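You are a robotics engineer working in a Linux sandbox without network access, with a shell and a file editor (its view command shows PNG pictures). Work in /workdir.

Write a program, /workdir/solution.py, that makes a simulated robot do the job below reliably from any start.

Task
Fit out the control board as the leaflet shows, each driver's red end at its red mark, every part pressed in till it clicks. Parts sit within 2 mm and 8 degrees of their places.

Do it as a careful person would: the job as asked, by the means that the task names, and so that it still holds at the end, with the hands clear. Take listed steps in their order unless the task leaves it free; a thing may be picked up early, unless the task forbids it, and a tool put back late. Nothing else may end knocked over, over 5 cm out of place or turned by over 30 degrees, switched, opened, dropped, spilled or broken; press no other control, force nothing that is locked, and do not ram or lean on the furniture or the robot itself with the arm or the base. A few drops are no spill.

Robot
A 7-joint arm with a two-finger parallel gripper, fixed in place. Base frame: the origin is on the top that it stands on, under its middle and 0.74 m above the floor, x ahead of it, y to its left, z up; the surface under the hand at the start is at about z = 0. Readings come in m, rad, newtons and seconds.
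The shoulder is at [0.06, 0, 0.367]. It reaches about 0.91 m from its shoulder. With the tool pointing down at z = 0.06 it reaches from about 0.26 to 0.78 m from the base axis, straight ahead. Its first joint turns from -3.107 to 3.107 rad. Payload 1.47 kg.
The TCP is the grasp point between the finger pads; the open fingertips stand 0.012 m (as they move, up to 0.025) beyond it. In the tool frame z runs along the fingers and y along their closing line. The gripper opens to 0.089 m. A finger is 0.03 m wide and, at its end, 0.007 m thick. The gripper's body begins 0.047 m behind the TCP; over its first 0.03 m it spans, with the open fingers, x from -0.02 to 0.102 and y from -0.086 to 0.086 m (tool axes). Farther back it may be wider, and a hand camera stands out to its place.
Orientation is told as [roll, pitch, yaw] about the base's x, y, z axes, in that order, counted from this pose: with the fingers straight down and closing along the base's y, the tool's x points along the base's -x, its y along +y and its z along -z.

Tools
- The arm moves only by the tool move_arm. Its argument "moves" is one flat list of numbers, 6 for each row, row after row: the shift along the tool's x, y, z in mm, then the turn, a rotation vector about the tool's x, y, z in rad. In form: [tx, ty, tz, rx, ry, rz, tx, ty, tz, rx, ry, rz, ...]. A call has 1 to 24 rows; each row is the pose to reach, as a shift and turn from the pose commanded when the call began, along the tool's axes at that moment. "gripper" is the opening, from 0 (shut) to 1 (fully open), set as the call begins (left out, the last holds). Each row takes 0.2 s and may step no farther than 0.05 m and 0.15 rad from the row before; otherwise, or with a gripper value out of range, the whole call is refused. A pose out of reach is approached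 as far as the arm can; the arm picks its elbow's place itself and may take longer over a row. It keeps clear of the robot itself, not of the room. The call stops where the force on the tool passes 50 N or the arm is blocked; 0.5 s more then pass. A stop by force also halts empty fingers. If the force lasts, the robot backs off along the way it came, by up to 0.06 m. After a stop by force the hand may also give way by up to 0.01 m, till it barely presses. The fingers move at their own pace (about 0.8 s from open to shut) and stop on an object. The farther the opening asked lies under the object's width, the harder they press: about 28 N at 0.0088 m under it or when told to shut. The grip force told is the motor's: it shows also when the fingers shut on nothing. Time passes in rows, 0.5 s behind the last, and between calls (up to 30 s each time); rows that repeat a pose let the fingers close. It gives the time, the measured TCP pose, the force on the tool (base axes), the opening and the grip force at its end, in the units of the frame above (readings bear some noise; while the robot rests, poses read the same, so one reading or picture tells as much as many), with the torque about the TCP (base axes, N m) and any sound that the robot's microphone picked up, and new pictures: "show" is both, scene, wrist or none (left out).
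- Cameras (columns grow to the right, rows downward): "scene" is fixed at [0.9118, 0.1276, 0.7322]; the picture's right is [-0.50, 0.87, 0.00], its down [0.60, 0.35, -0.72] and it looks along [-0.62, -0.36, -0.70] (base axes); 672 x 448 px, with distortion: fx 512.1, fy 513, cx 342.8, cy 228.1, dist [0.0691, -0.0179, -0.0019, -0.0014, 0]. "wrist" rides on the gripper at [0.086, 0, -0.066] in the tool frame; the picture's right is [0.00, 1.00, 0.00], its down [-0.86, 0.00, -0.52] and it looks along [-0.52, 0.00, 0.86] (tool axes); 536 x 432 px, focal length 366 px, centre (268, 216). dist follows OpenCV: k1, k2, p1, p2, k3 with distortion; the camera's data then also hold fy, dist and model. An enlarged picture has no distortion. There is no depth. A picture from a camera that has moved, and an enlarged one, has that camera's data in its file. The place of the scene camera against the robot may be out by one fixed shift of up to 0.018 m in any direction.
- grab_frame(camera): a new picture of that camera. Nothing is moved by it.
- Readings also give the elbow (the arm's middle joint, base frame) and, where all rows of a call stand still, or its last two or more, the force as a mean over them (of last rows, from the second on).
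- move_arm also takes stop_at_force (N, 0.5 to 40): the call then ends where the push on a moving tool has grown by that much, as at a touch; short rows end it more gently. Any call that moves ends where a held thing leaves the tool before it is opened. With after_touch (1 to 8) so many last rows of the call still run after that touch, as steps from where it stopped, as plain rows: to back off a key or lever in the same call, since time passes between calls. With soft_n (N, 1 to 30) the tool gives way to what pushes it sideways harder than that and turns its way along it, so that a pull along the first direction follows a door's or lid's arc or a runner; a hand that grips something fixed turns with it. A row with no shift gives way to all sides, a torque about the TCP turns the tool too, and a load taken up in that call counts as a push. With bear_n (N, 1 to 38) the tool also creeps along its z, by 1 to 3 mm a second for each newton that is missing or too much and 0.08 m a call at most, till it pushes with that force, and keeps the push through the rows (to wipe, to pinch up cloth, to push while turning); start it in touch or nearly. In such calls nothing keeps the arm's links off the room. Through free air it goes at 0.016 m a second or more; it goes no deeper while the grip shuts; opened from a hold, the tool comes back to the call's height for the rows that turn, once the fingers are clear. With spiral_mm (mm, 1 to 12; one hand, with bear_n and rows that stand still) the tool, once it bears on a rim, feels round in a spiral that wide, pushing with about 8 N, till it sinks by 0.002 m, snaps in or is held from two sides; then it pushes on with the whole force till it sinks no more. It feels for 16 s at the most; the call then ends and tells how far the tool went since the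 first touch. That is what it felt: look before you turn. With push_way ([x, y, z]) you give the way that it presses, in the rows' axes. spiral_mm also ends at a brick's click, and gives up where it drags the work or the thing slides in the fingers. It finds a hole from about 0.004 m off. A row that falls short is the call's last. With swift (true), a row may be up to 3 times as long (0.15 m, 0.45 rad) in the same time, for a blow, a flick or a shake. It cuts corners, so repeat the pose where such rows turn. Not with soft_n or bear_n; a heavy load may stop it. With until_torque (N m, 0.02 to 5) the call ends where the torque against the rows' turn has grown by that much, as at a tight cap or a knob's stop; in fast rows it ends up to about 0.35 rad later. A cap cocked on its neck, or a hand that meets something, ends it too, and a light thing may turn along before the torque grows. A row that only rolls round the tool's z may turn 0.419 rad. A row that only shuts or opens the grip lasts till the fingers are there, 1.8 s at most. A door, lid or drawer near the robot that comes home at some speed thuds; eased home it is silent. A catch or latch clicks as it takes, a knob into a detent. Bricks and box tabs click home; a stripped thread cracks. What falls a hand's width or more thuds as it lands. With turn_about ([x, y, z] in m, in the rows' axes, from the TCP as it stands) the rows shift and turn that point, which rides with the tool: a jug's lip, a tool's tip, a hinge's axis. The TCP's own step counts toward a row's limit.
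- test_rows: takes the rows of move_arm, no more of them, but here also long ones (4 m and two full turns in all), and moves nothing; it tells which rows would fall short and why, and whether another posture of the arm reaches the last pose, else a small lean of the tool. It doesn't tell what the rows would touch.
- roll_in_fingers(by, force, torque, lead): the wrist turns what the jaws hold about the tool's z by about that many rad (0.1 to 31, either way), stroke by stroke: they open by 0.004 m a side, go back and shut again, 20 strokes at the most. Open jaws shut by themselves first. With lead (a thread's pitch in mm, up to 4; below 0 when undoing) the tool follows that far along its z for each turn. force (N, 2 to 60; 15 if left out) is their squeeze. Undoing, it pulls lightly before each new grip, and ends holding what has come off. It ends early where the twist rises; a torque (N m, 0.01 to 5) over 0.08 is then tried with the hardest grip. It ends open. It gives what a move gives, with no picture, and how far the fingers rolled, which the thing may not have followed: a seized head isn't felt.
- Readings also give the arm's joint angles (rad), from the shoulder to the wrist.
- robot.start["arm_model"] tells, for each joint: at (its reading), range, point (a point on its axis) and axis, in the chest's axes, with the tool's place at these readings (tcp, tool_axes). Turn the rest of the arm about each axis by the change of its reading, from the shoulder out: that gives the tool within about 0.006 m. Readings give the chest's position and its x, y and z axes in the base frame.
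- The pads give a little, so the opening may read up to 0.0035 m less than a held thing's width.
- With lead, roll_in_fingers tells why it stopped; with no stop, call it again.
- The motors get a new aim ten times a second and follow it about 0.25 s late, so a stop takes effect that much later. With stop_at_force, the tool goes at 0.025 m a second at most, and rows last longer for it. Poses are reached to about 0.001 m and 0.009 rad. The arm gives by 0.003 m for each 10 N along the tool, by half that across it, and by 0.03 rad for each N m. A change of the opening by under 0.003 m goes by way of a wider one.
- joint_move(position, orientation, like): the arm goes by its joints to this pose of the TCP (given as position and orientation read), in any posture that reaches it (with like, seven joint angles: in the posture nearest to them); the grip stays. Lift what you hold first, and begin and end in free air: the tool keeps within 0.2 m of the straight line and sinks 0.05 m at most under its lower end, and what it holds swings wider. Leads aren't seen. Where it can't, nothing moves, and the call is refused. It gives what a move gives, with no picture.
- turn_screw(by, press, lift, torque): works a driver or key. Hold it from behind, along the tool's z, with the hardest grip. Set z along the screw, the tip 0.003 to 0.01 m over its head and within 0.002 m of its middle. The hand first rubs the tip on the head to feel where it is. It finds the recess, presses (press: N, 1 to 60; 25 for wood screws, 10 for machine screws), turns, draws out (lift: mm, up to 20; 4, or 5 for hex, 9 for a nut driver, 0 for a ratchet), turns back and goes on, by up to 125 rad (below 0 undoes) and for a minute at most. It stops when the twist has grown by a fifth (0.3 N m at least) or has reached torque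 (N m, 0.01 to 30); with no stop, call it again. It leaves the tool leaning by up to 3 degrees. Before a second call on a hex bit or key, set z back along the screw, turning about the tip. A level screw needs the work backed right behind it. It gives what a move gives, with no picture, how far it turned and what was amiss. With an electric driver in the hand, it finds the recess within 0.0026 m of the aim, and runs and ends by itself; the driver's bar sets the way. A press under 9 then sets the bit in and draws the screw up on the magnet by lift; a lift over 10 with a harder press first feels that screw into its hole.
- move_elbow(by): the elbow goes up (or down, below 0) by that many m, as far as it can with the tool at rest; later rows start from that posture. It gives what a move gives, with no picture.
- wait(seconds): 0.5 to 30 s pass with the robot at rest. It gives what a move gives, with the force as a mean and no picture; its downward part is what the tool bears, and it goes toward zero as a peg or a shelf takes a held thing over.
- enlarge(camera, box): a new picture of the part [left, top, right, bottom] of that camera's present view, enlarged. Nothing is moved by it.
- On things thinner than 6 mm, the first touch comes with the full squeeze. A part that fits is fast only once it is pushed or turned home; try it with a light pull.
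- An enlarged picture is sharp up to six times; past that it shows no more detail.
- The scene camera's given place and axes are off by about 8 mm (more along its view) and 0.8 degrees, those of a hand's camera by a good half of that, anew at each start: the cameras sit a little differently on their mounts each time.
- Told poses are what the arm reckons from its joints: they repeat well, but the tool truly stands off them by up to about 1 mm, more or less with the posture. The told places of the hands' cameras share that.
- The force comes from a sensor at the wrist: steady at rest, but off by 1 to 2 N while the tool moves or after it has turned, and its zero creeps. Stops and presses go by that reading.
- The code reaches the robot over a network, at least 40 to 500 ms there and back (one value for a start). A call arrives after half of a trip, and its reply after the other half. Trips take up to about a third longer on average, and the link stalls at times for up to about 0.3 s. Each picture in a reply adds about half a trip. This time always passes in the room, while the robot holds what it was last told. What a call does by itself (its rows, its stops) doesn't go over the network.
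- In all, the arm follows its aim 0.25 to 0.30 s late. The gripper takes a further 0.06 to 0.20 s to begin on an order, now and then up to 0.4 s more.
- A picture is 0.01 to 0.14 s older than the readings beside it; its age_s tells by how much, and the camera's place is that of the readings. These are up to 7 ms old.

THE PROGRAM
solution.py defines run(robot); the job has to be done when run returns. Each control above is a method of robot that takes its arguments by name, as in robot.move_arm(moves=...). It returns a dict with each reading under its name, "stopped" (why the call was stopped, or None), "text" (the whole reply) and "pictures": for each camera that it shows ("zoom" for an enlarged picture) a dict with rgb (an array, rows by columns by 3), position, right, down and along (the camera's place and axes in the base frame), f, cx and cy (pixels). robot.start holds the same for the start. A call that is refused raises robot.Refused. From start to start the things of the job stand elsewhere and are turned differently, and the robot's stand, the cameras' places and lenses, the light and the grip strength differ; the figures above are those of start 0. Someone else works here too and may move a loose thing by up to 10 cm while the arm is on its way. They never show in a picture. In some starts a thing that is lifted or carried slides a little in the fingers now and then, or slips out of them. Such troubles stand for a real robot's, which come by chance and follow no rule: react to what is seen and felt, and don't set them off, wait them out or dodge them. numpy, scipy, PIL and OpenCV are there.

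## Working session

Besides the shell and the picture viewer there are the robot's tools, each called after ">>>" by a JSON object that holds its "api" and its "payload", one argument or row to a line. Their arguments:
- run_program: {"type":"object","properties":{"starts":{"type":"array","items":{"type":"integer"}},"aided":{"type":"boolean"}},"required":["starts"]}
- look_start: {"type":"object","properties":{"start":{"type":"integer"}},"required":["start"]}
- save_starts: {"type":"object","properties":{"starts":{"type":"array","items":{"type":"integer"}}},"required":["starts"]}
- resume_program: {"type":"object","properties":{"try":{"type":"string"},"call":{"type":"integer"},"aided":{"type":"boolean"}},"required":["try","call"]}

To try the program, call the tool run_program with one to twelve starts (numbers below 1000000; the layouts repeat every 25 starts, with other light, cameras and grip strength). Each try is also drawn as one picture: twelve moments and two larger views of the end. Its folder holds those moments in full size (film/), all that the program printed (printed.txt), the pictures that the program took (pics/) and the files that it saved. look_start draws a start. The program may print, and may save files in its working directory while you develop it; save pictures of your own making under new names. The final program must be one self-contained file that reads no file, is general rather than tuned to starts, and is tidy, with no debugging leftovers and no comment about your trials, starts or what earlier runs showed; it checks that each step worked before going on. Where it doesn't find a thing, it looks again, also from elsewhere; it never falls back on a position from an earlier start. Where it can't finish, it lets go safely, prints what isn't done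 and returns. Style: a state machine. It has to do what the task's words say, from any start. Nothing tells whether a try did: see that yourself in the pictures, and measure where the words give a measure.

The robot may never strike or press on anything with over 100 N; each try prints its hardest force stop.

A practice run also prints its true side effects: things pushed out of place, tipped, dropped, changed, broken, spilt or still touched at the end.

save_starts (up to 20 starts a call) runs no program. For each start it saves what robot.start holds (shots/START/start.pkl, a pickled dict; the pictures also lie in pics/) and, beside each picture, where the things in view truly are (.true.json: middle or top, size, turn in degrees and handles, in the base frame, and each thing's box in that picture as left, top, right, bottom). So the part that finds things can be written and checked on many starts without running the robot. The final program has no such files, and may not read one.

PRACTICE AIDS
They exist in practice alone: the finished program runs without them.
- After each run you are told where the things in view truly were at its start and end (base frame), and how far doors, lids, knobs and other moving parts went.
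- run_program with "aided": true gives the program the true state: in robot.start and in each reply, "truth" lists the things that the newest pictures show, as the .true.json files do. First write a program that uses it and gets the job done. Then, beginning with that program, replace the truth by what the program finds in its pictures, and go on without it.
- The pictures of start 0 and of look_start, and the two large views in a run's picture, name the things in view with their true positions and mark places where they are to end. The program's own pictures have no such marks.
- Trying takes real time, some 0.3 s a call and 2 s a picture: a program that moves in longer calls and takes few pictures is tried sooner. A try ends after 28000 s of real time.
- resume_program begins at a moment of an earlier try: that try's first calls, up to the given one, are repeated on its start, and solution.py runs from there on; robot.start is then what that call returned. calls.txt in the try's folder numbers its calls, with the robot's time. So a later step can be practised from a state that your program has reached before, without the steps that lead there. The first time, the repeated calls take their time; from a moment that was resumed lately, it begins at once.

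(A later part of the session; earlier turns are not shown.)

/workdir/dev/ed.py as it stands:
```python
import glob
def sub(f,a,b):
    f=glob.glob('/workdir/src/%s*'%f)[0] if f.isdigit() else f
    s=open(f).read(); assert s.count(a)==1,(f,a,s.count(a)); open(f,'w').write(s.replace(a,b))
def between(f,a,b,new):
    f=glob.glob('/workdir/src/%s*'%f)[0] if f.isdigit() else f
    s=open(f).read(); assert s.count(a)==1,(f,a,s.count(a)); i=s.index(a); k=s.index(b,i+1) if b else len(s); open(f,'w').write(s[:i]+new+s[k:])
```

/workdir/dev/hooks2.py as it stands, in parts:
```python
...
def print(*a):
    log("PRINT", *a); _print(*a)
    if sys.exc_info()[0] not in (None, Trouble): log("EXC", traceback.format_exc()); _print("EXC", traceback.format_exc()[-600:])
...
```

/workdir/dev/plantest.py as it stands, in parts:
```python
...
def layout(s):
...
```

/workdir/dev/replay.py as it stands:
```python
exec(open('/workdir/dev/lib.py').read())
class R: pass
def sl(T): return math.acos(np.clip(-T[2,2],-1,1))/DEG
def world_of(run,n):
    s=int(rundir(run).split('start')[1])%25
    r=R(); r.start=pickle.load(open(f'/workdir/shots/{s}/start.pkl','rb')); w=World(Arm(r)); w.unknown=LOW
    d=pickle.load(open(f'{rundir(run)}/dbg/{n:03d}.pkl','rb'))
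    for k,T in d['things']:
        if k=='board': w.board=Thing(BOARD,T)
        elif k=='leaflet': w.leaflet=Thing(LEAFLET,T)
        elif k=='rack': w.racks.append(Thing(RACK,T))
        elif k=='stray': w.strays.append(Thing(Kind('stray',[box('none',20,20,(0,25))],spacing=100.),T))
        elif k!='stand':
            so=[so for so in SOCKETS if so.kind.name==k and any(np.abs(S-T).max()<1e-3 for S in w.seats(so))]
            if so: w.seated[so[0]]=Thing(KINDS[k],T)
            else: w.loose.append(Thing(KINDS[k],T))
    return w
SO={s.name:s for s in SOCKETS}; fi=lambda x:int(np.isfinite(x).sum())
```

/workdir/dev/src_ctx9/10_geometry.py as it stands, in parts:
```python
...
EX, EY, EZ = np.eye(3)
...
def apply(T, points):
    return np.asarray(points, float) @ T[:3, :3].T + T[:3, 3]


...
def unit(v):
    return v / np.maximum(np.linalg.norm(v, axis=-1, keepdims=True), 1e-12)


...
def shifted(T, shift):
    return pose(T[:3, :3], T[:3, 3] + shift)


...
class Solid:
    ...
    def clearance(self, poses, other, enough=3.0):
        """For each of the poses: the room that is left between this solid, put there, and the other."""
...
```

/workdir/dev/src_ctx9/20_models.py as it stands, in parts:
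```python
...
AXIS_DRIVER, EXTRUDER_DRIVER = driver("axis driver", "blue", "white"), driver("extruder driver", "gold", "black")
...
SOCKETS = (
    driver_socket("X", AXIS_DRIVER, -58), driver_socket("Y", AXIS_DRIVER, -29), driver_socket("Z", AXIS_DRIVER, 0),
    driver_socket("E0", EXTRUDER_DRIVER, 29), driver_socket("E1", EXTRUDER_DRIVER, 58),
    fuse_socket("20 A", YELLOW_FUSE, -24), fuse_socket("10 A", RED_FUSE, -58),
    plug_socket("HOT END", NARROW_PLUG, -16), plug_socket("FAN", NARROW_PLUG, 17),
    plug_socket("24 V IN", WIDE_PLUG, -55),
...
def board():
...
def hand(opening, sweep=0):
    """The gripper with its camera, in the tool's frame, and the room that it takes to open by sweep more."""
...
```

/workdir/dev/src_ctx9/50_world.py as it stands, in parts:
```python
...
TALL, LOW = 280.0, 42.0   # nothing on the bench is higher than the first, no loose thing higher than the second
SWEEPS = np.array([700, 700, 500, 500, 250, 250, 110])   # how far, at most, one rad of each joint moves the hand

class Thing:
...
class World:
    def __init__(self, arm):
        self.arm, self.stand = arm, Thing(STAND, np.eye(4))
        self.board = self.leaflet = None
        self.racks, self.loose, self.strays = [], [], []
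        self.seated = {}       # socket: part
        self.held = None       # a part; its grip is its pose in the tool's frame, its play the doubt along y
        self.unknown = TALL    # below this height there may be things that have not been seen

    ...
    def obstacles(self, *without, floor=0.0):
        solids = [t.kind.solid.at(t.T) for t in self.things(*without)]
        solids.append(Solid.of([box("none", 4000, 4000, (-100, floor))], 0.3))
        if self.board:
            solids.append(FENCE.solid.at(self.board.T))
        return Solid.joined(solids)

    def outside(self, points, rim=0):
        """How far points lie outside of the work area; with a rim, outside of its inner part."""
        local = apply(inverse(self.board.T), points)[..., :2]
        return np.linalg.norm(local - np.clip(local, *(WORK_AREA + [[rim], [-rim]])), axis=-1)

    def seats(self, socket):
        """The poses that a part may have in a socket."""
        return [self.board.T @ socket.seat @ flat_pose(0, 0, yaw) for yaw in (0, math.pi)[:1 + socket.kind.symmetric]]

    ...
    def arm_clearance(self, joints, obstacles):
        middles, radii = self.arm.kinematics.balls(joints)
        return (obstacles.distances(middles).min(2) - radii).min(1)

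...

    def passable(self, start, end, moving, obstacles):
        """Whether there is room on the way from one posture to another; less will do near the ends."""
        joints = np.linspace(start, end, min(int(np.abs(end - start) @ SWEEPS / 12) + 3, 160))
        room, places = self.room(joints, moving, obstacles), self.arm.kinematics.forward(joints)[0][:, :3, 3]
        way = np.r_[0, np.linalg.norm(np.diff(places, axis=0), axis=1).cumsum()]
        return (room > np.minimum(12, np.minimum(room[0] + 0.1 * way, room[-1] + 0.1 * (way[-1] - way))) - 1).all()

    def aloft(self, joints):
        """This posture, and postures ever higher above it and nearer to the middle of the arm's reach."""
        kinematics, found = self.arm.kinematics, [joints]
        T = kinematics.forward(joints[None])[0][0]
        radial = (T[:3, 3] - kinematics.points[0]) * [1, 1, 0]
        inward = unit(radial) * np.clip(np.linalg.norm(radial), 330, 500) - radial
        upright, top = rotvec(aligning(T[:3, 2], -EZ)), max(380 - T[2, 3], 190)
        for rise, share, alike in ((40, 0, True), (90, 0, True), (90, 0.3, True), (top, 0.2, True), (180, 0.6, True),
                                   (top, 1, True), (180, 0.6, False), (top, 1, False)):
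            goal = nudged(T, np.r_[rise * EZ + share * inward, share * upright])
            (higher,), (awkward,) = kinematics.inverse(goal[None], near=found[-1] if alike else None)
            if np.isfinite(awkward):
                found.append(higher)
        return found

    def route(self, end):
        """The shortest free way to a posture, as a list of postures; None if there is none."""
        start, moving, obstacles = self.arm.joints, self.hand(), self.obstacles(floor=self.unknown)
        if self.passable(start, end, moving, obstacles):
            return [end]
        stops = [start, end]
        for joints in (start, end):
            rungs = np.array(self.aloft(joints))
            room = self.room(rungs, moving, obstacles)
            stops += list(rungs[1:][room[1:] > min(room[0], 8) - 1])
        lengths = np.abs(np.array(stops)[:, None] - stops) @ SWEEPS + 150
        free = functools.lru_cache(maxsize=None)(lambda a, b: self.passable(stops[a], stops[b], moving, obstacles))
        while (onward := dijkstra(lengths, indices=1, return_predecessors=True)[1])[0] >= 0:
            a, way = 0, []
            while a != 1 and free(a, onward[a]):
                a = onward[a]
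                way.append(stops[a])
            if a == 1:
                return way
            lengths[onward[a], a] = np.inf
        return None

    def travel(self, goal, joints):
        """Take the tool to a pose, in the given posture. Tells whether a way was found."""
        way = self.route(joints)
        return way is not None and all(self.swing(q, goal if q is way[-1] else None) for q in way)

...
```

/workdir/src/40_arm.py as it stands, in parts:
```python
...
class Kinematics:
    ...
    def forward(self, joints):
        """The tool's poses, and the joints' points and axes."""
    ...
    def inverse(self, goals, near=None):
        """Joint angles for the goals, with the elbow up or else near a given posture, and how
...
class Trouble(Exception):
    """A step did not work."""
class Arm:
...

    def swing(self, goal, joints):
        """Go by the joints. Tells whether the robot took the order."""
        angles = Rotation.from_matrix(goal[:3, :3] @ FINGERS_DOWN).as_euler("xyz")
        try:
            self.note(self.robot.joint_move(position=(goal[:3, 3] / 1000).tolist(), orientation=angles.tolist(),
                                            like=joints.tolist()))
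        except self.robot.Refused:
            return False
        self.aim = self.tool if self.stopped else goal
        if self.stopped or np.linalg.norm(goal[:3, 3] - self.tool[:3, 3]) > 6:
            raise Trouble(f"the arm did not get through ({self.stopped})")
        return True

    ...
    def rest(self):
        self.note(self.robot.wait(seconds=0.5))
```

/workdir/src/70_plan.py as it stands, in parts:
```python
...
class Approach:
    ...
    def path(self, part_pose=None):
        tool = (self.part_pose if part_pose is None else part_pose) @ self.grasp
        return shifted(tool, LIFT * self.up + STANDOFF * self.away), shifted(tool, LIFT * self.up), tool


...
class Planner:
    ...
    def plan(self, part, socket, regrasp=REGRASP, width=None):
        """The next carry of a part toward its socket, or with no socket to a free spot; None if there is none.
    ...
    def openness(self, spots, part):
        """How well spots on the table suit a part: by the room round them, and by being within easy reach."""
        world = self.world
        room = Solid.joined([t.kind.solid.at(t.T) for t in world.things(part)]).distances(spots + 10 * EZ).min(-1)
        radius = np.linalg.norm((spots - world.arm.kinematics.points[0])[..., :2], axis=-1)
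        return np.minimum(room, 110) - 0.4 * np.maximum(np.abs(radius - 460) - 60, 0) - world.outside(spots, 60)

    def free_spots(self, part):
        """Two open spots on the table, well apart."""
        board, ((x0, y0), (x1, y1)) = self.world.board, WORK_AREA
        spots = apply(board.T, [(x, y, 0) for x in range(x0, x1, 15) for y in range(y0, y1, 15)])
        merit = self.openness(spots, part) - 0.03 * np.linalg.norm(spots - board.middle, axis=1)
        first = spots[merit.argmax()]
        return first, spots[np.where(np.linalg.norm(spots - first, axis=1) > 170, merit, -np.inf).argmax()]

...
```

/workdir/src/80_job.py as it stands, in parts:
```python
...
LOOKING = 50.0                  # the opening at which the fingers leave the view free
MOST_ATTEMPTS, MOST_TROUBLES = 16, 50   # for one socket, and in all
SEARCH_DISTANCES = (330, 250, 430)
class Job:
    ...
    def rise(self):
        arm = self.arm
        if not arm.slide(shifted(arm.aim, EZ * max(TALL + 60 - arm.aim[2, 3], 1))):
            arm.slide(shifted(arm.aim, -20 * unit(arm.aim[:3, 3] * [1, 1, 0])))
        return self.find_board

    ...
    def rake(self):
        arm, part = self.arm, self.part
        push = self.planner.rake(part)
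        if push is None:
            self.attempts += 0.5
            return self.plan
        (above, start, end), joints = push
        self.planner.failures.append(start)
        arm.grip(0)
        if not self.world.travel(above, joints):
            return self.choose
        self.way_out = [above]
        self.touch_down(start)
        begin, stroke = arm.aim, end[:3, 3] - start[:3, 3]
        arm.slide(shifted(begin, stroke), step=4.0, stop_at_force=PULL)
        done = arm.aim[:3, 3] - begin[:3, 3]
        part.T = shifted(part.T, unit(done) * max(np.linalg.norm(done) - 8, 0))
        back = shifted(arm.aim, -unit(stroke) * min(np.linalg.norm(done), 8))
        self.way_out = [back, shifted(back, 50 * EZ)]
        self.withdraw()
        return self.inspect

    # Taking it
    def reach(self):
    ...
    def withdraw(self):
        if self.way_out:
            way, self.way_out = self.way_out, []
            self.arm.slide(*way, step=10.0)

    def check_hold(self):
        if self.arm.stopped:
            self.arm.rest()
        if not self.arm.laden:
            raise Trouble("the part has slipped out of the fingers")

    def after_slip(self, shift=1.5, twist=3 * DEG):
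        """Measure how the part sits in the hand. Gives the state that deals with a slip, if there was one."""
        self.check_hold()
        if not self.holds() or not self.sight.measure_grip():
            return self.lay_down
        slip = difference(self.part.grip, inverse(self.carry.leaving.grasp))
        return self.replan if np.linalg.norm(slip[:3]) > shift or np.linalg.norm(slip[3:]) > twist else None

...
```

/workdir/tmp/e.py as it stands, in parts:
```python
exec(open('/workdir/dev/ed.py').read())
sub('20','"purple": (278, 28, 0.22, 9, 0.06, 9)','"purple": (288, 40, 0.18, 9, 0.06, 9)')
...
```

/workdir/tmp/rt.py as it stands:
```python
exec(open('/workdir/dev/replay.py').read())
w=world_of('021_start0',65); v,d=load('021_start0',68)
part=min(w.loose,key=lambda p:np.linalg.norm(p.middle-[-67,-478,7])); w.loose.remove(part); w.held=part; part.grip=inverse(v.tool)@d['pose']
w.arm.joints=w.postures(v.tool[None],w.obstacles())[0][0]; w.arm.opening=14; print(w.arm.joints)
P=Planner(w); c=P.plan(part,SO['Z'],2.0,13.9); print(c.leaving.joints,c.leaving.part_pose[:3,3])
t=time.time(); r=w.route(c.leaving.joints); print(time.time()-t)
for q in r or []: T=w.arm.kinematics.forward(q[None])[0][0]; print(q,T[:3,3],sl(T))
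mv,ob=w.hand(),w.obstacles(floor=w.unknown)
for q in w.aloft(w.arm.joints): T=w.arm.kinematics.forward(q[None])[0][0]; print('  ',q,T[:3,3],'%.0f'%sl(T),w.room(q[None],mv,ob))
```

```bash
cd /workdir && export OMP_NUM_THREADS=1 OPENBLAS_NUM_THREADS=1 && cat > tmp/r.py <<'E'
exec(open('/workdir/dev/replay.py').read())
w=world_of('029_start46',132); P=Planner(w); K=w.arm.kinematics
p=[p for p in w.loose if p.kind is EXTRUDER_DRIVER][0]; print(p.middle, sl(p.T), apply(inverse(w.board.T),p.middle))
print([apply(inverse(w.board.T),s).round() for s in P.free_spots(p)])
c=P.plan(p,SO['E1']); print(c.width, c.final, c.leaving.part_pose[:3,3], inverse(c.leaving.grasp)[:3,3])
w.loose.remove(p); w.held=p; p.grip=inverse(c.taking.grasp); w.arm.opening=c.width; w.arm.joints=c.taking.joints
t=time.time(); r=w.route(c.leaving.joints); print(r,time.time()-t)
mv,ob=w.hand(),w.obstacles(floor=w.unknown)
for q in (c.taking.joints,c.leaving.joints):
    A=np.array(w.aloft(q)); print(A); T=K.forward(A)[0]; print(T[:,:3,3].round()); print(mv.clearance(T,ob,15.),w.arm_clearance(A,ob))
A,B=w.aloft(c.taking.joints),w.aloft(c.leaving.joints)
for a in A: print([int(w.passable(a,b,mv,ob)) for b in B])
print([w.passable(a,b,mv,ob) for a,b in zip(A,A[1:])],[w.passable(a,b,mv,ob) for a,b in zip(B,B[1:])])
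E
python3 tmp/r.py; sed -n 305,322p runs/029_start46/log.txt | cut -c1-200
```

```text
[398.38 242.11   7.15] 80.60629372020773 [-359.28  234.53    7.67]
[array([  65., -225.,    0.]), array([-370.,  225.,   -0.])]
13.95 False [ 380.15 -386.76    8.2 ] [23.46 -1.62 21.03]
[array([ 0.66,  0.05, -0.02,  2.51, -0.02,  0.56,  0.64]), array([ 0.65, -0.15,  0.  ,  2.42, -0.01,  0.86,  0.63]), array([-0.89,  0.48,  0.  ,  2.24,  0.01,  0.39, -0.11])] 0.7131443023681641
[[ 0.67  0.32 -0.02  2.52 -0.05  0.27  0.67]
 [ 0.67  0.19 -0.02  2.53 -0.04  0.39  0.66]
 [ 0.67  0.04 -0.02  2.52 -0.04  0.55  0.65]
 [ 0.66  0.05 -0.02  2.51 -0.02  0.56  0.64]
 [ 0.67 -0.28 -0.01  2.18 -0.02  1.22  0.63]
 [ 0.66 -0.15 -0.02  2.42 -0.01  0.86  0.63]
 [ 0.67 -0.26 -0.02  2.16 -0.01  1.24  0.62]
 [ 0.65 -0.15  0.    2.42 -0.01  0.86  0.63]
 [ 0.64 -0.26  0.    2.16 -0.    1.24  0.62]]
[[380. 240.  78.]
 [380. 240. 118.]
 [380. 240. 168.]
 [380. 240. 168.]
 [380. 240. 380.]
 [380. 240. 258.]
 [380. 240. 380.]
 [380. 240. 258.]
 [380. 240. 380.]]
[ 6.73 12.47 12.45 12.02 15.   15.   15.   15.   15.  ] [64.57 73.77 88.25 86.9  86.06 86.63 85.9  85.91 84.39]
[[-0.89  0.48  0.    2.24  0.01  0.39 -0.11]
 [-0.89  0.37  0.    2.25  0.01  0.49 -0.11]
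 [-0.89  0.25  0.    2.24  0.01  0.62 -0.11]
 [-0.89  0.26  0.    2.23  0.    0.64 -0.11]
 [-0.89 -0.02 -0.    1.92  0.    1.22 -0.1 ]
 [-0.89  0.1   0.    2.13  0.    0.9  -0.1 ]
 [-0.89 -0.    0.    1.89 -0.    1.25 -0.1 ]
 [-0.89  0.1   0.    2.13  0.    0.9  -0.1 ]
 [-0.89 -0.    0.    1.89 -0.    1.25 -0.1 ]]
[[ 362. -371.   78.]
 [ 362. -371.  118.]
 [ 362. -371.  168.]
 [ 362. -371.  168.]
 [ 362. -371.  380.]
 [ 362. -371.  258.]
 [ 362. -371.  380.]
 [ 362. -371.  258.]
 [ 362. -371.  380.]]
[ 6.89 15.   15.   15.   15.   15.   15.   15.   15.  ] [137.86 177.86 209.15 210.4  131.19 165.86 137.3  165.83 137.34]
[0, 0, 0, 0, 0, 0, 0, 0, 0]
[0, 0, 0, 0, 0, 0, 0, 0, 0]
[0, 0, 0, 0, 0, 0, 0, 0, 0]
[0, 0, 0, 0, 0, 0, 0, 0, 0]
[1, 1, 1, 1, 1, 1, 1, 1, 1]
[1, 1, 1, 1, 1, 1, 1, 1, 1]
[1, 1, 1, 1, 1, 1, 1, 1, 1]
[1, 1, 1, 1, 1, 1, 1, 1, 1]
[1, 1, 1, 1, 1, 1, 1, 1, 1]
[np.True_, np.True_, np.True_, np.False_, np.True_, np.True_, np.True_, np.True_] [np.True_, np.True_, np.True_, np.True_, np.True_, np.True_, np.True_, np.True_]
  830    footprints rack [0.46, 0.4, 0.24, 0.18, 0.12, 0.12]
  830 #130 scan: loose 8 racks 5 strays 10
  830 == INSPECT E1 t617
  835    footprints rack [0.13, 0.11, 0.11, 0.1, 0.09, 0.08]
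  840   #131 id extruder driver mid [398.4 242.1   7.2] yaw -178 tilt 99 q 0.85 s 0.89 (free 0.86 0.90 low -0.7) rest d 158 5.3s
  841 #132 scan: loose 8 racks 5 strays 10
  849   plan extruder driver w13.9 slant 2>2 final False to [ 380. -387.    8.] grip [23.5 -1.6 21. ] 8.6s
  849 == REACH E1 t623
  855   refit #133 q 0.81 s 0.87 [0.50 0.42 -0.65 | 0.0 0.4 -0.1]
  857   refit #134 q 0.72 s 0.88 [0.10 0.05 0.26 | -0.1 0.1 0.0]
  859    fingers 0.0 -> 14.0 F [0.1 0.1 0.1] 27.2
  862 == BRING E1 t646
  863   grip #135 q 0.76 s 0.91  change [0.12 -0.11 -0.21 | -0.1 0.1 0.5] w 14.0 
  866 == REPLAN E1 t646
  872   plan extruder driver w13.9 slant -1>2 final False to [ 379. -378.    8.] grip [23.3 -1.7 21. ] 6.5s
  872 == BRING E1 t646
  875   grip #136 q 0.77 s 0.92  change [-0.00 -0.00 0.00 | 0.0 0.1 -0.0] w 14.0 
  877 == REPLAN E1 t646
```

```bash
cd /workdir && grep -n "joint_move" -B1 runs/029_start46/calls.txt | sed -n 40,75p | cut -c1-200; python3 dev/slips.py '0[12]?' 2>&1 | tail -30 | cut -c1-200
```

```text
50-50 101.9 s enlarge
51:51 118.0 s joint_move
52-52 118.2 s grab_frame
53:53 121.0 s joint_move
--
56-56 126.2 s move_arm
57:57 128.0 s joint_move
--
65-65 137.9 s enlarge
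66:66 139.9 s joint_move
67:67 140.9 s joint_move
--
85-85 160.4 s move_arm
86:86 163.8 s joint_move
--
89-89 168.6 s move_arm
90:90 170.4 s joint_move
91:91 173.9 s joint_move
92:92 175.7 s joint_move
--
100-100 185.8 s enlarge
101:101 188.9 s joint_move
102:102 191.4 s joint_move
103:103 193.6 s joint_move
104:104 194.6 s joint_move
--
127-127 217.9 s move_arm
128:128 220.3 s joint_move
--
132-132 226.9 s move_arm
133:133 228.4 s joint_move
--
141-141 238.2 s enlarge
142:142 240.4 s joint_move
143:143 241.4 s joint_move
--
015_start1 51 red fuse FEEL  from [319 -50] to [-59  -6] stop None land (array([-62, -19]), 14, '88') 
018_start8 5 axis driver ALIGN  from [-138  144] to [-29  28] stop None land (array([-28,  30]), 23, '29') 
018_start8 5 axis driver LAY_DOWN  from [-29  31] to [-169 -180] stop (array([-28,  31]), 111) land (array([-262,   59]), 11, '0') 
019_start8 20 extruder driver BRING  from [-235   88] to [58 27] stop (array([ 4, 57]), 103) land (array([-115,   90]), 11, '0') 
019_start8 20 yellow fuse BRING  from [260 161] to [-209  136] stop (array([265, 158]), 77) land (array([238, 138]), 2, '87') 
021_start9 19 stick BRING  from [-144  164] to [ 58 -10] stop None land (array([-7, 50]), 24, '79') 
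021_start9 19 stick BRING  from [-8 50] to [-115 -225] stop (array([-121, -219]), 181) land (array([-106, -208]), 11, '54') THUD
022_start10 16 extruder driver ALIGN  from [-250  205] to [29 28] stop (array([29, 26]), 68) land (array([50, 20]), 24, '90') 
022_start22 7 axis driver BRING  from [-104   92] to [-58  27] stop (array([-59,  27]), 99) land (array([-82,  72]), 10, '102') 
022_start24 17 wide plug BRING  from [455 209] to [ -70 -179] stop (array([ -88, -161]), 121) land (array([ -39, -296]), 7, '90') 
025_start35 17 narrow plug BRING  from [310  18] to [ 17 -36] stop (array([ 38, -34]), 100) land (array([162,  -2]), 6, '90') 
025_start43 16 red fuse BRING  from [180 134] to [-218  119] stop (array([-16, 185]), 129) land (array([132, 105]), 2, '87') THUD
025_start43 16 red fuse BRING  from [132 105] to [-218  119] stop (array([-200,  135]), 94) land (array([-266,   91]), 2, '87') 
025_start48 19 extruder driver BRING  from [-100 -114] to [29 27] stop None land (array([ -98, -115]), 11, '0') 
025_start48 19 extruder driver BRING  from [ -99 -115] to [29 27] stop (array([-11, -35]), 116) land (array([-174,   24]), 7, '99') 
027_start29 18 axis driver BRING  from [-135  -85] to [-58  27] stop (array([-58,  25]), 100) land (array([-129,  -75]), 11, '0') 
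027_start29 18 wide plug BRING  from [124 -31] to [ -67 -183] stop (array([ -71, -179]), 118) land (array([-84, -83]), 7, '90') 
027_start39 17 extruder driver BRING  from [-219   29] to [29 27] stop (array([-88,  56]), 100) land (array([-165,   45]), 11, '0') 
029_start41 19 yellow fuse BRING  from [ 302 -108] to [-324  -77] stop None land (array([-405, -130]), 2, '87') 
029_start41 19 narrow plug ALIGN  from [-7 69] to [-16 -36] stop (array([-16, -42]), 76) land (array([-29, -32]), 27, '118') 
029_start46 20 extruder driver BRING  from [-373  169] to [58 27] stop (array([-65, 122]), 249) land (array([-286,  246]), 7, '99') 
029_start46 20 extruder driver LAY_DOWN PLUCK from [-373  169] to [58 27] stop (array([-304,  246]), 33) land (array([-360,  235]), 7, '99') 
029_start46 20 yellow fuse BRING  from [54 95] to [ 161 -144] stop (array([ 150, -120]), 95) land (array([  5, -73]), 2, '87') 
029_start46 20 wide plug BRING  from [  81 -240] to [-55 -36] stop (array([-11, -75]), 104) land (array([  -6, -185]), 10, '180') THUD
029_start46 20 wide plug BRING  from [  -7 -184] to [-157 -243] stop (array([-142, -255]), 84) land None THUD
029_start49 18 axis driver BRING  from [-225  111] to [-58  27] stop None land None 
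029_start49 18 axis driver BRING  from [-125 -167] to [-29  27] stop (array([-126, -166]), 52) land (array([-128, -161]), 11, '0') 
```

```bash
cd /workdir && cat tmp/plan11.txt | cut -c1-330
```

```text
[('axis driver', 10448), ('extruder driver', 10448), ('red fuse', 8912), ('yellow fuse', 8912), ('narrow plug', 9408), ('wide plug', 9408), ('relay', 9408), ('stick', 8824)] 3.5
0 25s B r399 X: NONE(r=443 tilt 99 room 18 reach 18 seatroom 1224 reach 1127) | 20 A: w19 4>4@z17 w19 64>23 | 10 A: w19 4>4@z17 w19 72>15 | RELAY: w29 30>30@z6 w13 0>0
```

```bash
cd /workdir && cp -r src dev/src_ctx10 && python3 - <<'E'
exec(open('/workdir/dev/ed.py').read())
between('50','    def passable(self','    def aloft(','''    def passable(self, start, end, moving, obstacles, margin):
        """Whether there is room on the way from one posture to another; less will do near the ends."""
        joints = np.linspace(start, end, min(int(np.abs(end - start) @ SWEEPS / margin) + 3, 160))
        room, places = self.room(joints, moving, obstacles), self.arm.kinematics.forward(joints)[0][:, :3, 3]
        way = np.r_[0, np.linalg.norm(np.diff(places, axis=0), axis=1).cumsum()]
        return (room > np.minimum(margin, np.minimum(room[0] + 0.1 * way, room[-1] + 0.1 * (way[-1] - way))) - 1).all()

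''')
between('50','    def route(self','    def swing(self','''    def low_way(self, start, end, moving, obstacles):
        """A free way from one posture to another on which the tool keeps low and near to a straight line, so that
        what slips out of the fingers does not fall far. None if there is none."""
        kinematics = self.arm.kinematics
        first, last = kinematics.forward(np.array([start, end]))[0][:, :3, 3]
        count = int(max(np.linalg.norm(last - first) / 140, np.abs(end - start)[:6].max() / 0.45)) + 2
        blend = np.linspace(start, end, count + 1)[1:-1]
        goals = kinematics.forward(blend)[0]
        for rise in (8, 25, 50):
            goals[:, :3, 3] = np.linspace(first, last, count + 1)[1:-1] + rise * EZ
            joints, awkward = kinematics.inverse(goals, near=blend)
            way = [*joints, end]
            if (np.isfinite(awkward).all() and self.room(joints, moving, obstacles).min() > MARGINS[0]
                    and all(self.passable(a, b, moving, obstacles, MARGINS[0]) for a, b in zip([start] + way, way))):
                return way
        return None

    def high_way(self, start, end, moving, obstacles, margin):
        """The shortest free way from one posture to another, by postures above them if need be; None if there is none."""
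        if self.passable(start, end, moving, obstacles, margin):
            return [end]
        stops = [start, end]
        for joints in (start, end):
            rungs = np.array(self.aloft(joints))
            room = self.room(rungs, moving, obstacles)
            stops += list(rungs[1:][room[1:] > min(room[0], margin - 3) - 1])
        lengths = np.abs(np.array(stops)[:, None] - stops) @ SWEEPS + 150
        free = functools.lru_cache(maxsize=None)(lambda a, b: self.passable(stops[a], stops[b], moving, obstacles, margin))
        while (onward := dijkstra(lengths, indices=1, return_predecessors=True)[1])[0] >= 0:
            a, way = 0, []
            while a != 1 and free(a, onward[a]):
                a = onward[a]
                way.append(stops[a])
            if a == 1:
                return way
            lengths[onward[a], a] = np.inf
        return None

    def route(self, end):
        """A free way to a posture, as a list of postures; None if there is none."""
        task = self.arm.joints, end, self.hand(), self.obstacles(floor=self.unknown)
        way = self.low_way(*task) if self.held else None
        for margin in MARGINS:
            way = way or self.high_way(*task, margin)
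        return way

    def travel(self, goal, joints):
        """Take the tool to a pose, in the given posture. Tells whether it got there with all that it held."""
        way = self.route(joints)
        return way is not None and all(self.swing(q, goal if q is way[-1] else None) for q in way)

''')
sub('50','''"""Take the tool to a pose, in the given posture. Tells whether it got there with all that it held."""''','''"""Take the tool to a pose, in the given posture. Tells whether a way was found."""''')
sub('50','''SWEEPS = ''','''MARGINS = (12.0, 6.0)     # the room that is kept on the way, and the least that will do
SWEEPS = ''')
E
grep -n "passable\|\.route(" src/*.py; cat tmp/plan11.txt | cut -c1-330
```

```text
src/50_world.py:68:    def passable(self, start, end, moving, obstacles, margin):
src/50_world.py:103:                    and all(self.passable(a, b, moving, obstacles, MARGINS[0]) for a, b in zip([start] + way, way))):
src/50_world.py:109:        if self.passable(start, end, moving, obstacles, margin):
src/50_world.py:117:        free = functools.lru_cache(maxsize=None)(lambda a, b: self.passable(stops[a], stops[b], moving, obstacles, margin))
src/50_world.py:138:        way = self.route(joints)
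[('axis driver', 10448), ('extruder driver', 10448), ('red fuse', 8912), ('yellow fuse', 8912), ('narrow plug', 9408), ('wide plug', 9408), ('relay', 9408), ('stick', 8824)] 3.5
0 25s B r399 X: NONE(r=443 tilt 99 room 18 reach 18 seatroom 1224 reach 1127) | 20 A: w19 4>4@z17 w19 64>23 | 10 A: w19 4>4@z17 w19 72>15 | RELAY: w29 30>30@z6 w13 0>0
1 15s B r265 20 A: w19 4>4@z17 w19 64>23 | 10 A: w19 4>4@z17 w19 64>23
2 12s B r399 10 A: w5 68>23@z9 w5 67>23 | FAN: w15 15>15
3 16s B r311 20 A: w19 4>4@z17 w19 57>30 | 10 A: w5 15>15@z9 w5 67>23
```

```bash
cd /workdir && export OMP_NUM_THREADS=1 OPENBLAS_NUM_THREADS=1 && python3 - <<'E'
exec(open('/workdir/dev/ed.py').read())
sub('50','''        arm = self.arm
        if arm.swing(''','''        arm = self.arm
        self.check_hold()
        if arm.swing(''')
open('/workdir/src/50_world.py','a').write('''
    def check_hold(self):
        if self.held and self.arm.stopped:
            self.arm.rest()
        if self.held and not self.arm.laden:
            raise Trouble("the part has slipped out of the fingers")
''')
between('80','    def check_hold(self)','    def after_slip','')
s=open('/workdir/src/80_job.py').read().replace('self.check_hold()','self.world.check_hold()'); open('/workdir/src/80_job.py','w').write(s)
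sub('80','''        self.withdraw()
        self.world.check_hold()
        poses''','''        self.withdraw()
        poses''')
sub('80','''        self.world.check_hold()
        self.way_out, self.last_seen''','''        world.check_hold()
        self.way_out, self.last_seen''')
sub('70','- world.outside(spots, 60)','- 0.6 * world.outside(spots, 140)')
sub('70','by the room round them, and by being within easy reach.','by the room round them, by easy reach and by being far from the edges.')
sub('80','MOST_ATTEMPTS, MOST_TROUBLES = 16, 50','MOST_ATTEMPTS, MOST_TROUBLES = 30, 80')
E
cat > dev/routetest.py <<'E'
__name__='x'; exec(open('dev/plantest.py').read())
for s in map(int,sys.argv[1:]):
    w=layout(s); w.unknown=LOW; P=Planner(w); K=w.arm.kinematics; out=[]; t=time.time(); tr=0; Bi=inverse(w.board.T)
    for so in SOCKETS:
        ps=[p for p in w.loose if p.kind is so.kind]
        if not ps: w.seated[so]=Thing(so.kind,w.seats(so)[0]); continue
        p=min(ps,key=lambda p:np.linalg.norm(p.middle-w.board.middle)); txt=''
        for n in range(6):
            r=P.plan(p,so)
            if r is None:
                k=P.rake(p)
                if k: (a,b,c),j=k; d=c[:3,3]-b[:3,3]; p.T=shifted(p.T,d-8*unit(d)); txt+=' RAKE'; continue
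                txt+=' NONE'; break
            w.loose.remove(p); w.held=p; p.grip=inverse(r.taking.grasp); w.arm.opening=r.width; w.arm.joints=r.taking.joints
            t1=time.time(); low=w.low_way(w.arm.joints,r.leaving.joints,w.hand(),w.obstacles(floor=LOW)); way=low or w.route(r.leaving.joints); tr+=time.time()-t1
            if way is None: txt+=' NOWAY'
            else:
                q=np.concatenate([np.linspace(a,b,12) for a,b in zip([w.arm.joints]+way,way)]); X=apply(Bi,(K.forward(q)[0]@p.grip)[:,:3,3])
                txt+=' %s%d z%.0f v%.0f'%('L' if low else 'HIGH',len(way),X[:,2].max(),X[:,1].min())+('' if r.final else '@(%.0f,%.0f)'%tuple(apply(Bi,r.leaving.part_pose[:3,3])[:2]))
            w.held=None; w.loose.append(p); p.T=r.leaving.part_pose
            if r.final: break
        w.loose.remove(p); p.T=w.seats(so)[0]; w.seated[so]=p; out+=[so.name+':'+txt]*(not re.fullmatch(r' L\d z\d\d v\S+',txt))
    print(s,'%.0fs/%.0f'%(time.time()-t,tr),' | '.join(out),flush=True)
E
python3 dev/routetest.py 21 24 16 10 18
```

```text
21 31s/1 20 A: RAKE L5 z72 v-49@(-170,-49) L4 z92 v-49 | 10 A: L4 z71 v-49@(-170,-49) L3 z75 v-50 | FAN: L4 z68 v-166@(95,-165) L3 z75 v-165
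24 19s/1 20 A: L3 z70 v46@(169,46) L6 z74 v-6 | 10 A: L4 z71 v-128@(169,46) L6 z74 v-6 | 24 V IN: L5 z82 v-165@(-115,-165) L3 z75 v-165
16 24s/4 X: L3 z83 v-22@(-291,110) HIGH3 z344 v80@(394,181) L5 z75 v27 | E0: L5 z85 v-105@(-296,106) L4 z74 v27 | 10 A: L4 z71 v91@(318,91) L6 z121 v-6 | 24 V IN: HIGH2 z89 v-38
10 18s/1 20 A: L4 z71 v-98@(314,-76) L4 z76 v-76 | 10 A: L4 z71 v-76@(314,-76) L5 z74 v-76 | RELAY: L3 z86 v-82@(5,165) L3 z73 v-35
18 15s/1 E0: HIGH1 z138 v-10 | 20 A: L4 z71 v-147@(214,-131) L4 z76 v-131 | 10 A: L4 z71 v-131@(214,-131) L4 z79 v-131
```

```bash
cd /workdir && export OMP_NUM_THREADS=1 OPENBLAS_NUM_THREADS=1 && python3 dev/routetest.py 0 1 2 3 4 5 6 7 8 9 11 12 13 14 15 17 19 20 22 23 | cut -c1-360; grep -c . tmp/plan11.txt; grep "NONE\|RAKE" tmp/plan11.txt | cut -c1-300
```

```text
0 32s/2 X: NONE | 20 A: L4 z71 v75@(325,75) L4 z76 v-6 | 10 A: L3 z69 v75@(325,75) L4 z121 v-6 | 24 V IN: HIGH2 z112 v-101 | RELAY: HIGH2 z234 v-203@(395,165) L4 z74 v-35
1 17s/1 20 A: L5 z89 v108@(-298,108) L5 z119 v-6 | 10 A: L6 z72 v99@(-298,108) L5 z93 v-6
2 16s/1 10 A: L3 z87 v-156@(171,-156) L5 z88 v-156
3 17s/1 20 A: HIGH2 z157 v-113@(179,35) L4 z77 v-6 | 10 A: L5 z68 v-161@(-291,-161) L5 z79 v-161
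4 17s/1 10 A: L3 z70 v-101@(-157,-74) L6 z74 v-74 | FAN: HIGH2 z112 v-36 | 24 V IN: L3 z65 v-162@(-52,-162) L4 z96 v-162
5 34s/1 X: L3 z88 v-161@(45,-161) L4 z80 v-161@(110,164) L3 z73 v27 | 20 A: L3 z70 v55@(147,55) L4 z92 v-6 | 10 A: L4 z71 v55@(147,55) L4 z78 v-6 | 24 V IN: L5 z83 v-7@(5,165) L3 z75 v-36
6 29s/2 20 A: RAKE L3 z70 v60@(173,60) L7 z91 v-6 | 10 A: L5 z72 v-185@(173,39) L4 z77 v-6 | FAN: L5 z82 v-162@(106,-162) L3 z82 v-165@(-70,-165) L3 z75 v-165 | 24 V IN: HIGH2 z251 v-79
7 22s/1 Z: RAKE L4 z74 v27 | 20 A: L2 z67 v25@(297,91) L4 z76 v-6 | 10 A: L3 z70 v91@(297,91) L5 z79 v-6
8 17s/1 20 A: L3 z86 v146@(-192,148) L4 z91 v-6 | 10 A: L5 z89 v148@(-192,148) L5 z76 v-6 | 24 V IN: HIGH2 z112 v-52
9 22s/1 X: L4 z86 v-164@(4,-164) L3 z73 v-164 | 20 A: L4 z71 v-139@(173,96) L3 z92 v-6 | 10 A: RAKE L2 z68 v-25@(173,96) L4 z78 v-6 | HOT END: L7 z79 v-165@(5,-165) L2 z73 v-165
11 22s/2 X: HIGH3 z349 v-49 | 20 A: L4 z71 v-47@(179,-47) L5 z116 v-47 | 10 A: L2 z67 v-47@(179,-47) L6 z94 v-47
12 19s/1 20 A: L5 z72 v-109@(-231,96) L4 z76 v-6 | 10 A: L3 z71 v-156@(155,-156) L6 z72 v-156
13 23s/1 20 A: L6 z72 v-187@(-93,-187) L3 z92 v-187 | 10 A: L5 z72 v-187@(-93,-187) L4 z79 v-187 | FAN: L3 z81 v-165@(110,-165) L3 z75 v-165 | 24 V IN: L5 z82 v-165@(110,-165) L3 z75 v-165
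14 14s/1 20 A: L5 z72 v-25@(-291,-25) L5 z93 v-25 | 10 A: L5 z72 v108@(-227,108) L4 z76 v-6 | FAN: HIGH2 z98 v-36
15 30s/1 20 A: RAKE L3 z71 v-126@(189,-32) L6 z74 v-32 | 10 A: L3 z70 v-87@(-157,-32) L4 z76 v-35 | HOT END: L7 z79 v-150@(155,-150) L3 z75 v-150 | 24 V IN: L7 z79 v-150@(155,-150) L3 z75 v-150 | RELAY: L7 z83 v-150@(155,-150) L3 z73 v-150
17 18s/2 Z: NOWAY | 20 A: L4 z71 v-150@(297,-99) L4 z76 v-99 | 10 A: L4 z71 v-151@(297,-99) L5 z75 v-99
19 21s/2 20 A: L4 z72 v-12@(143,61) L6 z74 v-6 | 10 A: L4 z71 v-120@(143,61) L6 z74 v-6 | FAN: HIGH3 z356 v-229@(5,-165) L2 z73 v-165
20 17s/1 20 A: L4 z71 v-37@(-177,-37) L4 z92 v-37 | 10 A: L3 z70 v-37@(-177,-37) L4 z76 v-37
22 16s/1 20 A: L4 z71 v78@(-285,79) L4 z76 v-6 | 10 A: L4 z71 v75@(-285,79) L4 z79 v-6
23 17s/1 E1: L4 z116 v27 | 20 A: L6 z73 v-219@(-177,-49) L4 z92 v-49 | 10 A: L4 z71 v-49@(-177,-49) L4 z76 v-49
26
0 25s B r399 X: NONE(r=443 tilt 99 room 18 reach 18 seatroom 1224 reach 1127) | 20 A: w19 4>4@z17 w19 64>23 | 10 A: w19 4>4@z17 w19 72>15 | RELAY: w29 30>30@z6 w13 0>0
6 24s B r302 20 A: RAKE(r150>276 len 138 slant 42 0.5s) w19 4>4@z17 w19 64>23 | 10 A: w19 4>4@z17 w19 57>30 | FAN: w15 8>8@z7 w15 60>30@z8 w15 0>0
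7 16s B r377 Z: RAKE(r735>617 len 128 slant 35 0.3s) w14 0>0 | 20 A: w19 4>4@z17 w19 64>23 | 10 A: w19 4>4@z17 w19 72>15
9 19s B r380 X: w15 37>60@z6 w11 0>0 | 20 A: w19 4>4@z17 w19 64>23 | 10 A: RAKE(r487>584 len 118 slant 35 0.3s) w19 4>4@z17 w19 72>15 | HOT END: w13 30>60@z8 w13 0>0
15 33s B r395 20 A: RAKE(r812>735 len 138 slant 41 3.0s) w19 11>11@z17 w19 64>23 | 10 A: w19 4>4@z17 w19 72>15 | HOT END: w13 30>60@z8 w13 0>0 | 24 V IN: w23 30>60@z8 w15 0>0 | RELAY: w13 30>60@z6 w13 0>0
21 26s B r459 20 A: RAKE(r733>649 len 98 slant 25 1.7s) w19 4>4@z17 w19 64>23 | 10 A: w19 4>4@z17 w19 72>15 | FAN: w15 30>60@z8 w15 0>0
```

```bash
cd /workdir && export OMP_NUM_THREADS=1 OPENBLAS_NUM_THREADS=1 && python3 - <<'E'
s=open('dev/routetest.py').read()
s=s.replace("            if way is None: txt","""            if not low:
                print(s,so.name,'start',w.arm.joints,'end',r.leaving.joints,K.forward(np.array([w.arm.joints,r.leaving.joints]))[0][:,:3,3].round().tolist(),'slant %.0f %.0f'%(sl(r.taking.path()[2]),sl(r.leaving.path()[2])))
                mv,ob=w.hand(),w.obstacles(floor=LOW); start,end=w.arm.joints,r.leaving.joints
                first, last = K.forward(np.array([start, end]))[0][:, :3, 3]
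                count = int(max(np.linalg.norm(last - first) / 140, np.abs(end - start)[:6].max() / 0.45)) + 2
                blend = np.linspace(start, end, count + 1)[1:-1]; goals = K.forward(blend)[0]
                for rise in (8,50):
                    goals[:, :3, 3] = np.linspace(first, last, count + 1)[1:-1] + rise * EZ
                    joints, awkward = K.inverse(goals, near=blend); wy=[start,*joints,end]
                    print('   awk',awkward,'room',w.room(np.array(wy),mv,ob).round(),[int(w.passable(a,b,mv,ob,12)) for a,b in zip(wy,wy[1:])])
                if way is None:
                  for q in (start,end):
                    A=np.array(w.aloft(q)); T=K.forward(A)[0]; print(T[:,:3,3].round().tolist()); print(mv.clearance(T,ob,15.),w.arm_clearance(A,ob),[int(w.passable(a,b,mv,ob,6)) for a,b in zip(A,A[1:])])
            if way is None: txt""")
open('tmp/rt.py','w').write(s)
E
(python3 tmp/rt.py 17 0 6 > tmp/o1.txt &) ; python3 tmp/rt.py 11 16 19 3 | grep -v "^[0-9]* [0-9]*s/" | cut -c1-260; sleep 5; grep -v "^[0-9]* [0-9]*s/" tmp/o1.txt | cut -c1-300
```

```text
11 X start [ 1.84  0.34 -1.54  3.05  1.    0.27  1.09] end [-0.31  0.08  0.02  2.73  0.14  0.44 -2.78] [[269.0, -45.0, 87.0], [355.0, -83.0, 101.0]] slant 8 8
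   awk [2.09 2.02 1.3  0.9  0.56] room [ 6. 15. 15. 15. 15. 15. 15.] [1, 1, 0, 1, 1, 1]
   awk [2.26 2.19 0.91 0.72 0.46] room [ 6.  3. 15. 15. 15. 15. 15.] [1, 1, 1, 1, 1, 1]
16 X start [ 0.58  0.99 -0.09  1.54 -0.82  1.4   2.57] end [-1.47  1.08  0.01  1.1   0.06  1.61  0.09] [[566.0, 75.0, 77.0], [131.0, -515.0, 83.0]] slant 62 38
   awk [0.34 0.27 0.25 0.24 0.24 0.23] room [  7.  11.   8.   6. -19. -50.   2.   7.] [0, 0, 0, 1, 1, 0, 0]
   awk [0.33 0.27 0.24 0.23 0.23 0.23] room [  7.  15.  15.  15.  -0. -31.   6.   7.] [1, 1, 1, 1, 1, 0, 0]
16 24 V IN start [-0.92 -0.01 -0.04  2.98 -0.15  0.43 -0.1 ] end [-0.07 -0.15  0.07  3.05  1.35  0.2   1.03] [[167.0, -163.0, 78.0], [289.0, -27.0, 101.0]] slant 15 15
   awk [0.3  0.56 0.9  1.02] room [-2.  9. 13. -0.  2. 15.] [1, 1, 1, 0, 1]
   awk [0.18 0.5   inf  inf] room [ -2.  15.  -4. -18. -35.  15.] [1, 1, 1, 1, 0]
19 FAN start [ 1.02  0.74 -0.72  2.55  1.13  1.45  2.91] end [ 0.74  0.98 -0.    2.41 -0.04 -1.3  -0.01] [[187.0, 158.0, 61.0], [434.0, 354.0, 79.0]] slant 60 60
   awk [1.   0.86 0.78 0.8  1.04 1.1  0.35] room [-11.  -5.  -5.  -3.  -1.   1.   3.   7.   7.] [1, 0, 0, 0, 0, 0, 0, 0]
   awk [1.35 0.87 0.74 0.69 1.21 1.32 0.43] room [-11.  15.  15.  15.  15.  15.   2.  15.   7.] [1, 1, 1, 1, 1, 1, 1, 1]
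3 20 A start [-0.73  0.01  0.08  3.01  0.12  0.19  0.23] end [1.1  0.36 0.03 2.38 0.16 0.38 1.76] [[243.0, -142.0, 77.0], [246.0, 398.0, 93.0]] slant 4 4
   awk [ inf  inf 0.9  0.74 0.46] room [ 7.  5.  4. 15. 15. 15. 15.] [1, 1, 1, 1, 1, 1]
   awk [ inf  inf 0.67 0.52 0.41] room [  7. -37. -64.  15.  15.  15.  15.] [1, 0, 1, 1, 1, 1]
17 Z start [ 1.97  0.29 -1.49  3.03  0.93  0.21 -2.18] end [-0.99  0.22 -0.14  2.62 -0.14  0.18 -2.55] [[286.0, 3.0, 87.0], [227.0, -357.0, 101.0]] slant 8 8
   awk [2.23 2.22 2.19 2.17 1.37 1.14 0.79] room [ 6. 15. 15. 15. 15. 15. 15. 15. 15.] [1, 1, 1, 1, 0, 1, 1, 1]
   awk [2.36 2.34 2.31 0.89 0.88 0.83 0.69] room [  6. -43.  -8.   0.  15.  15.  15.  15.  15.] [1, 1, 1, 0, 1, 1, 1, 1]
[[286.0, 3.0, 87.0], [286.0, 3.0, 127.0], [286.0, 3.0, 177.0], [317.0, 3.0, 177.0], [307.0, 3.0, 380.0], [348.0, 4.0, 267.0], [390.0, 4.0, 380.0], [348.0, 4.0, 267.0], [390.0, 4.0, 380.0]]
[ 6.17 15.   15.   15.   15.   15.   15.   15.   15.  ] [ 30.75 -51.96 -78.   -66.92 -71.03 -70.21 -37.43   6.26  25.7 ] [1, 0, 0, 0, 0, 1, 1, 1]
[[227.0, -357.0, 101.0], [227.0, -357.0, 141.0], [227.0, -357.0, 191.0], [227.0, -357.0, 191.0], [227.0, -357.0, 380.0], [227.0, -357.0, 281.0], [227.0, -357.0, 380.0], [227.0, -357.0, 281.0], [227.0, -357.0, 380.0]]
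[15. 15. 15. 15. 15. 15. 15. 15. 15.] [158.99 157.65 113.22 117.78  30.25  67.83  51.71  70.43  55.52] [1, 1, 1, 1, 1, 1, 1, 1]
0 24 V IN start [-1.87 -0.13 -0.11  3.1  -0.2   0.3  -0.15] end [-0.54  0.28 -0.06  2.5  -0.31  0.3  -1.87] [[-13.0, -178.0, 86.0], [403.0, -237.0, 100.0]] slant 8 8
   awk [ inf 0.41 0.48 0.41] room [ 7. 15. 15. 15. 15. 15.] [1, 1, 1, 1, 1]
   awk [ inf 0.22 0.31 0.32] room [  7. -13.  15.  15.  15.  15.] [1, 1, 1, 1, 1]
0 RELAY start [-0.45  0.05 -0.01  2.94 -0.16  0.67 -0.05] end [-1.75  0.75 -0.01  1.69 -0.09  1.22 -0.13] [[178.0, -75.0, 77.0], [-47.0, -451.0, 82.0]] slant 30 30
   awk [0.33 0.38 0.33 0.26] room [  2. -13.  12.  13.  14.   7.] [0, 1, 1, 1, 0]
   awk [0.28 0.35 0.32 0.26] room [ 2. -3. 15. 15. 15.  7.] [0, 1, 1, 1, 1]
6 24 V IN start [-0.97 -0.1   0.08  3.06  0.14  0.31  0.13] end [ 1.57  0.19 -1.39  2.94  0.66  0.12 -2.82] [[188.0, -159.0, 86.0], [345.0, -27.0, 99.0]] slant 8 8
   awk [0.42 0.6  0.77 0.97 1.19 2.23] room [ 7. 15. 15. 15. 15. 15. 15. 15.] [1, 1, 1, 1, 1, 0, 1]
   awk [0.24 0.37 0.51 0.65 0.79 2.32] room [ 7. 15. 15. 15. 15. 15.  1. 15.] [1, 1, 1, 1, 1, 0, 1]
```

```bash
cd /workdir && export OMP_NUM_THREADS=1 OPENBLAS_NUM_THREADS=1 && python3 - <<'E'
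exec(open('/workdir/dev/ed.py').read())
between('50','    def low_way(self','    def travel(self','''    def along_line(self, start, end):
        """Postures between two others in which the tool is a little above the straight line."""
        kinematics = self.arm.kinematics
        first, last = kinematics.forward(np.array([start, end]))[0][:, :3, 3]
        count = int(np.abs(end - start) @ SWEEPS / 250) + 3
        blends = np.tile(np.linspace(start, end, count)[1:-1], (3, 1))
        goals = kinematics.forward(blends)[0]
        goals[:, :3, 3] = np.concatenate([np.linspace(first, last, count)[1:-1] + rise * EZ for rise in (8, 25, 55)])
        joints, awkward = kinematics.inverse(goals, near=blends)
        return joints[np.isfinite(awkward)]

    def best_way(self, stops, moving, obstacles, margin):
        """The best free way from the first stop to the second, by any of the others; None if none is found.
        With a part in the hand, short and low legs are liked, so that it does not fall far if it slips."""
        room = self.room(stops, moving, obstacles)
        stops = np.concatenate([stops[:2], stops[2:][room[2:] > np.clip(room[:2].min(), margin - 6, margin - 3) - 1]])
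        spans, heights = np.abs(stops[:, None] - stops) @ SWEEPS, self.arm.kinematics.forward(stops)[0][:, 2, 3]
        costs = 150 + spans * (1 + bool(self.held) * (spans / 1000 + (heights[:, None] + heights) / 200))
        free = functools.lru_cache(maxsize=None)(lambda a, b: self.passable(stops[a], stops[b], moving, obstacles, margin))
        for _ in range(150):
            onward, a, way = dijkstra(costs, indices=1, return_predecessors=True)[1], 0, []
            while onward[a] >= 0 and free(a, onward[a]):
                a = onward[a]
                way.append(stops[a])
            if onward[a] < 0:
                return way or None
            costs[onward[a], a] = np.inf
        return None

    def route(self, end):
        """A free way to a posture, as a list of postures; None if there is none."""
        start, moving, obstacles = self.arm.joints, self.hand(), self.obstacles(floor=self.unknown)
        if not self.held and self.passable(start, end, moving, obstacles, MARGIN):
            return [end]
        stops = np.array([start, end, *self.aloft(start)[1:], *self.aloft(end)[1:], *self.along_line(start, end)])
        strewn = np.clip(self.random.normal(self.random.choice(stops, 40), 0.15), *self.arm.kinematics.limits)
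        return (self.best_way(stops, moving, obstacles, MARGIN)
                or self.best_way(np.concatenate([stops, strewn]), moving, obstacles, MARGIN / 2))

''')
sub('50','MARGINS = (12.0, 6.0)     # the room that is kept on the way, and the least that will do','MARGIN = 12.0             # the room that is kept on the way; half of it will do where there is no other')
sub('50','''        self.unknown = TALL ''','''        self.random = np.random.default_rng(0)
        self.unknown = TALL ''')
s=open('dev/routetest.py').read()
s=s.replace("low=w.low_way(w.arm.joints,r.leaving.joints,w.hand(),w.obstacles(floor=LOW)); way=low or w.route(r.leaving.joints); tr+=time.time()-t1","way=w.route(r.leaving.joints); tr+=time.time()-t1; low=True; txt+='(%.0fs)'%(time.time()-t1) if time.time()-t1>3 else ''")
s=s.replace(r"r' L\d z\d\d v\S+'",r"r'( L\d z(\d\d|10\d) v\S+)+'")
open('dev/routetest.py','w').write(s)
E
(python3 dev/routetest.py 17 0 6 23 > tmp/o1.txt &) ; python3 dev/routetest.py 11 16 19 3 | cut -c1-360; sleep 8; cat tmp/o1.txt | cut -c1-360
```

```text
11 20s/6 10 A: L1 z67 v-47@(179,-47) L10 z77 v-47
16 24s/11 X: L3 z83 v-22@(-291,110)(7s) L7 z123 v-15@(394,181) L4 z72 v27 | 10 A: L2 z67 v91@(318,91) L10 z123 v-6
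19 21s/6 FAN: L4 z144 v-172@(5,-165) L2 z72 v-165
3 17s/4 
17 18s/6 
0 20s/3 X: NONE
6 20s/7 20 A: RAKE L3 z70 v60@(173,60) L7 z81 v-6 | 24 V IN:(3s) L5 z75 v-36
23 18s/4 
```

```bash
cd /workdir && export OMP_NUM_THREADS=1 OPENBLAS_NUM_THREADS=1 && python3 - <<'E'
exec(open('/workdir/dev/ed.py').read())
sub('50','''        room = self.room(stops, moving, obstacles)
        stops = np.concatenate([stops[:2], stops[2:][room[2:] > np.clip(room[:2].min(), margin - 6, margin - 3) - 1]])
''','''        stops = np.concatenate([stops[:2], stops[2:][self.room(stops[2:], moving, obstacles) > margin - 4]])
''')
sub('50','spans / 1000 +','spans / 1600 +')
E
(python3 dev/routetest.py 17 0 6 23 21 > tmp/o1.txt &) ; python3 dev/routetest.py 11 16 19 3 24 | cut -c1-360; sleep 12; cat tmp/o1.txt | cut -c1-360; python3 tmp/r.py 2>&1 | sed -n 1,5p | cut -c1-300
```

```text
11 27s/8 X:(4s) L5 z75 v-11
16 28s/11 X: L2 z83 v-22@(-291,110)(6s) NOWAY L4 z72 v27 | 10 A: L2 z67 v91@(318,91) L9 z123 v-6
19 23s/7 FAN: L4 z144 v-172@(5,-165) L1 z72 v-165
3 19s/5 20 A: L2 z120 v-88@(179,35) L2 z76 v-6
24 22s/5 
17 24s/8 Z:(4s) L4 z76 v-41
0 29s/5 X: NONE
6 30s/9 20 A: RAKE L2 z68 v60@(173,60) L6 z81 v-6 | 24 V IN:(4s) L5 z75 v-36
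23 21s/5 
21 23s/5 20 A: RAKE L5 z71 v-49@(-170,-49) L4 z75 v-49
[398.38 242.11   7.15] 80.60629372020773 [-359.28  234.53    7.67]
[array([  65., -150.,    0.]), array([-145., -165.,   -0.])]
13.95 False [ 433.05 -333.6     8.2 ] [23.46 -1.62 21.03]
[array([ 0.66,  0.05, -0.02,  2.51, -0.02,  0.56,  0.64]), array([ 0.66, -0.15, -0.02,  2.42, -0.01,  0.86,  0.63]), array([-0.58,  0.29, -0.01,  2.45,  0.  ,  0.37,  0.07]), array([-0.73,  0.48, -0.  ,  2.24, -0.  ,  0.39,  0.06])] 1.6432406902313232
[[ 0.67  0.32 -0.02  2.52 -0.05  0.27  0.67]
```

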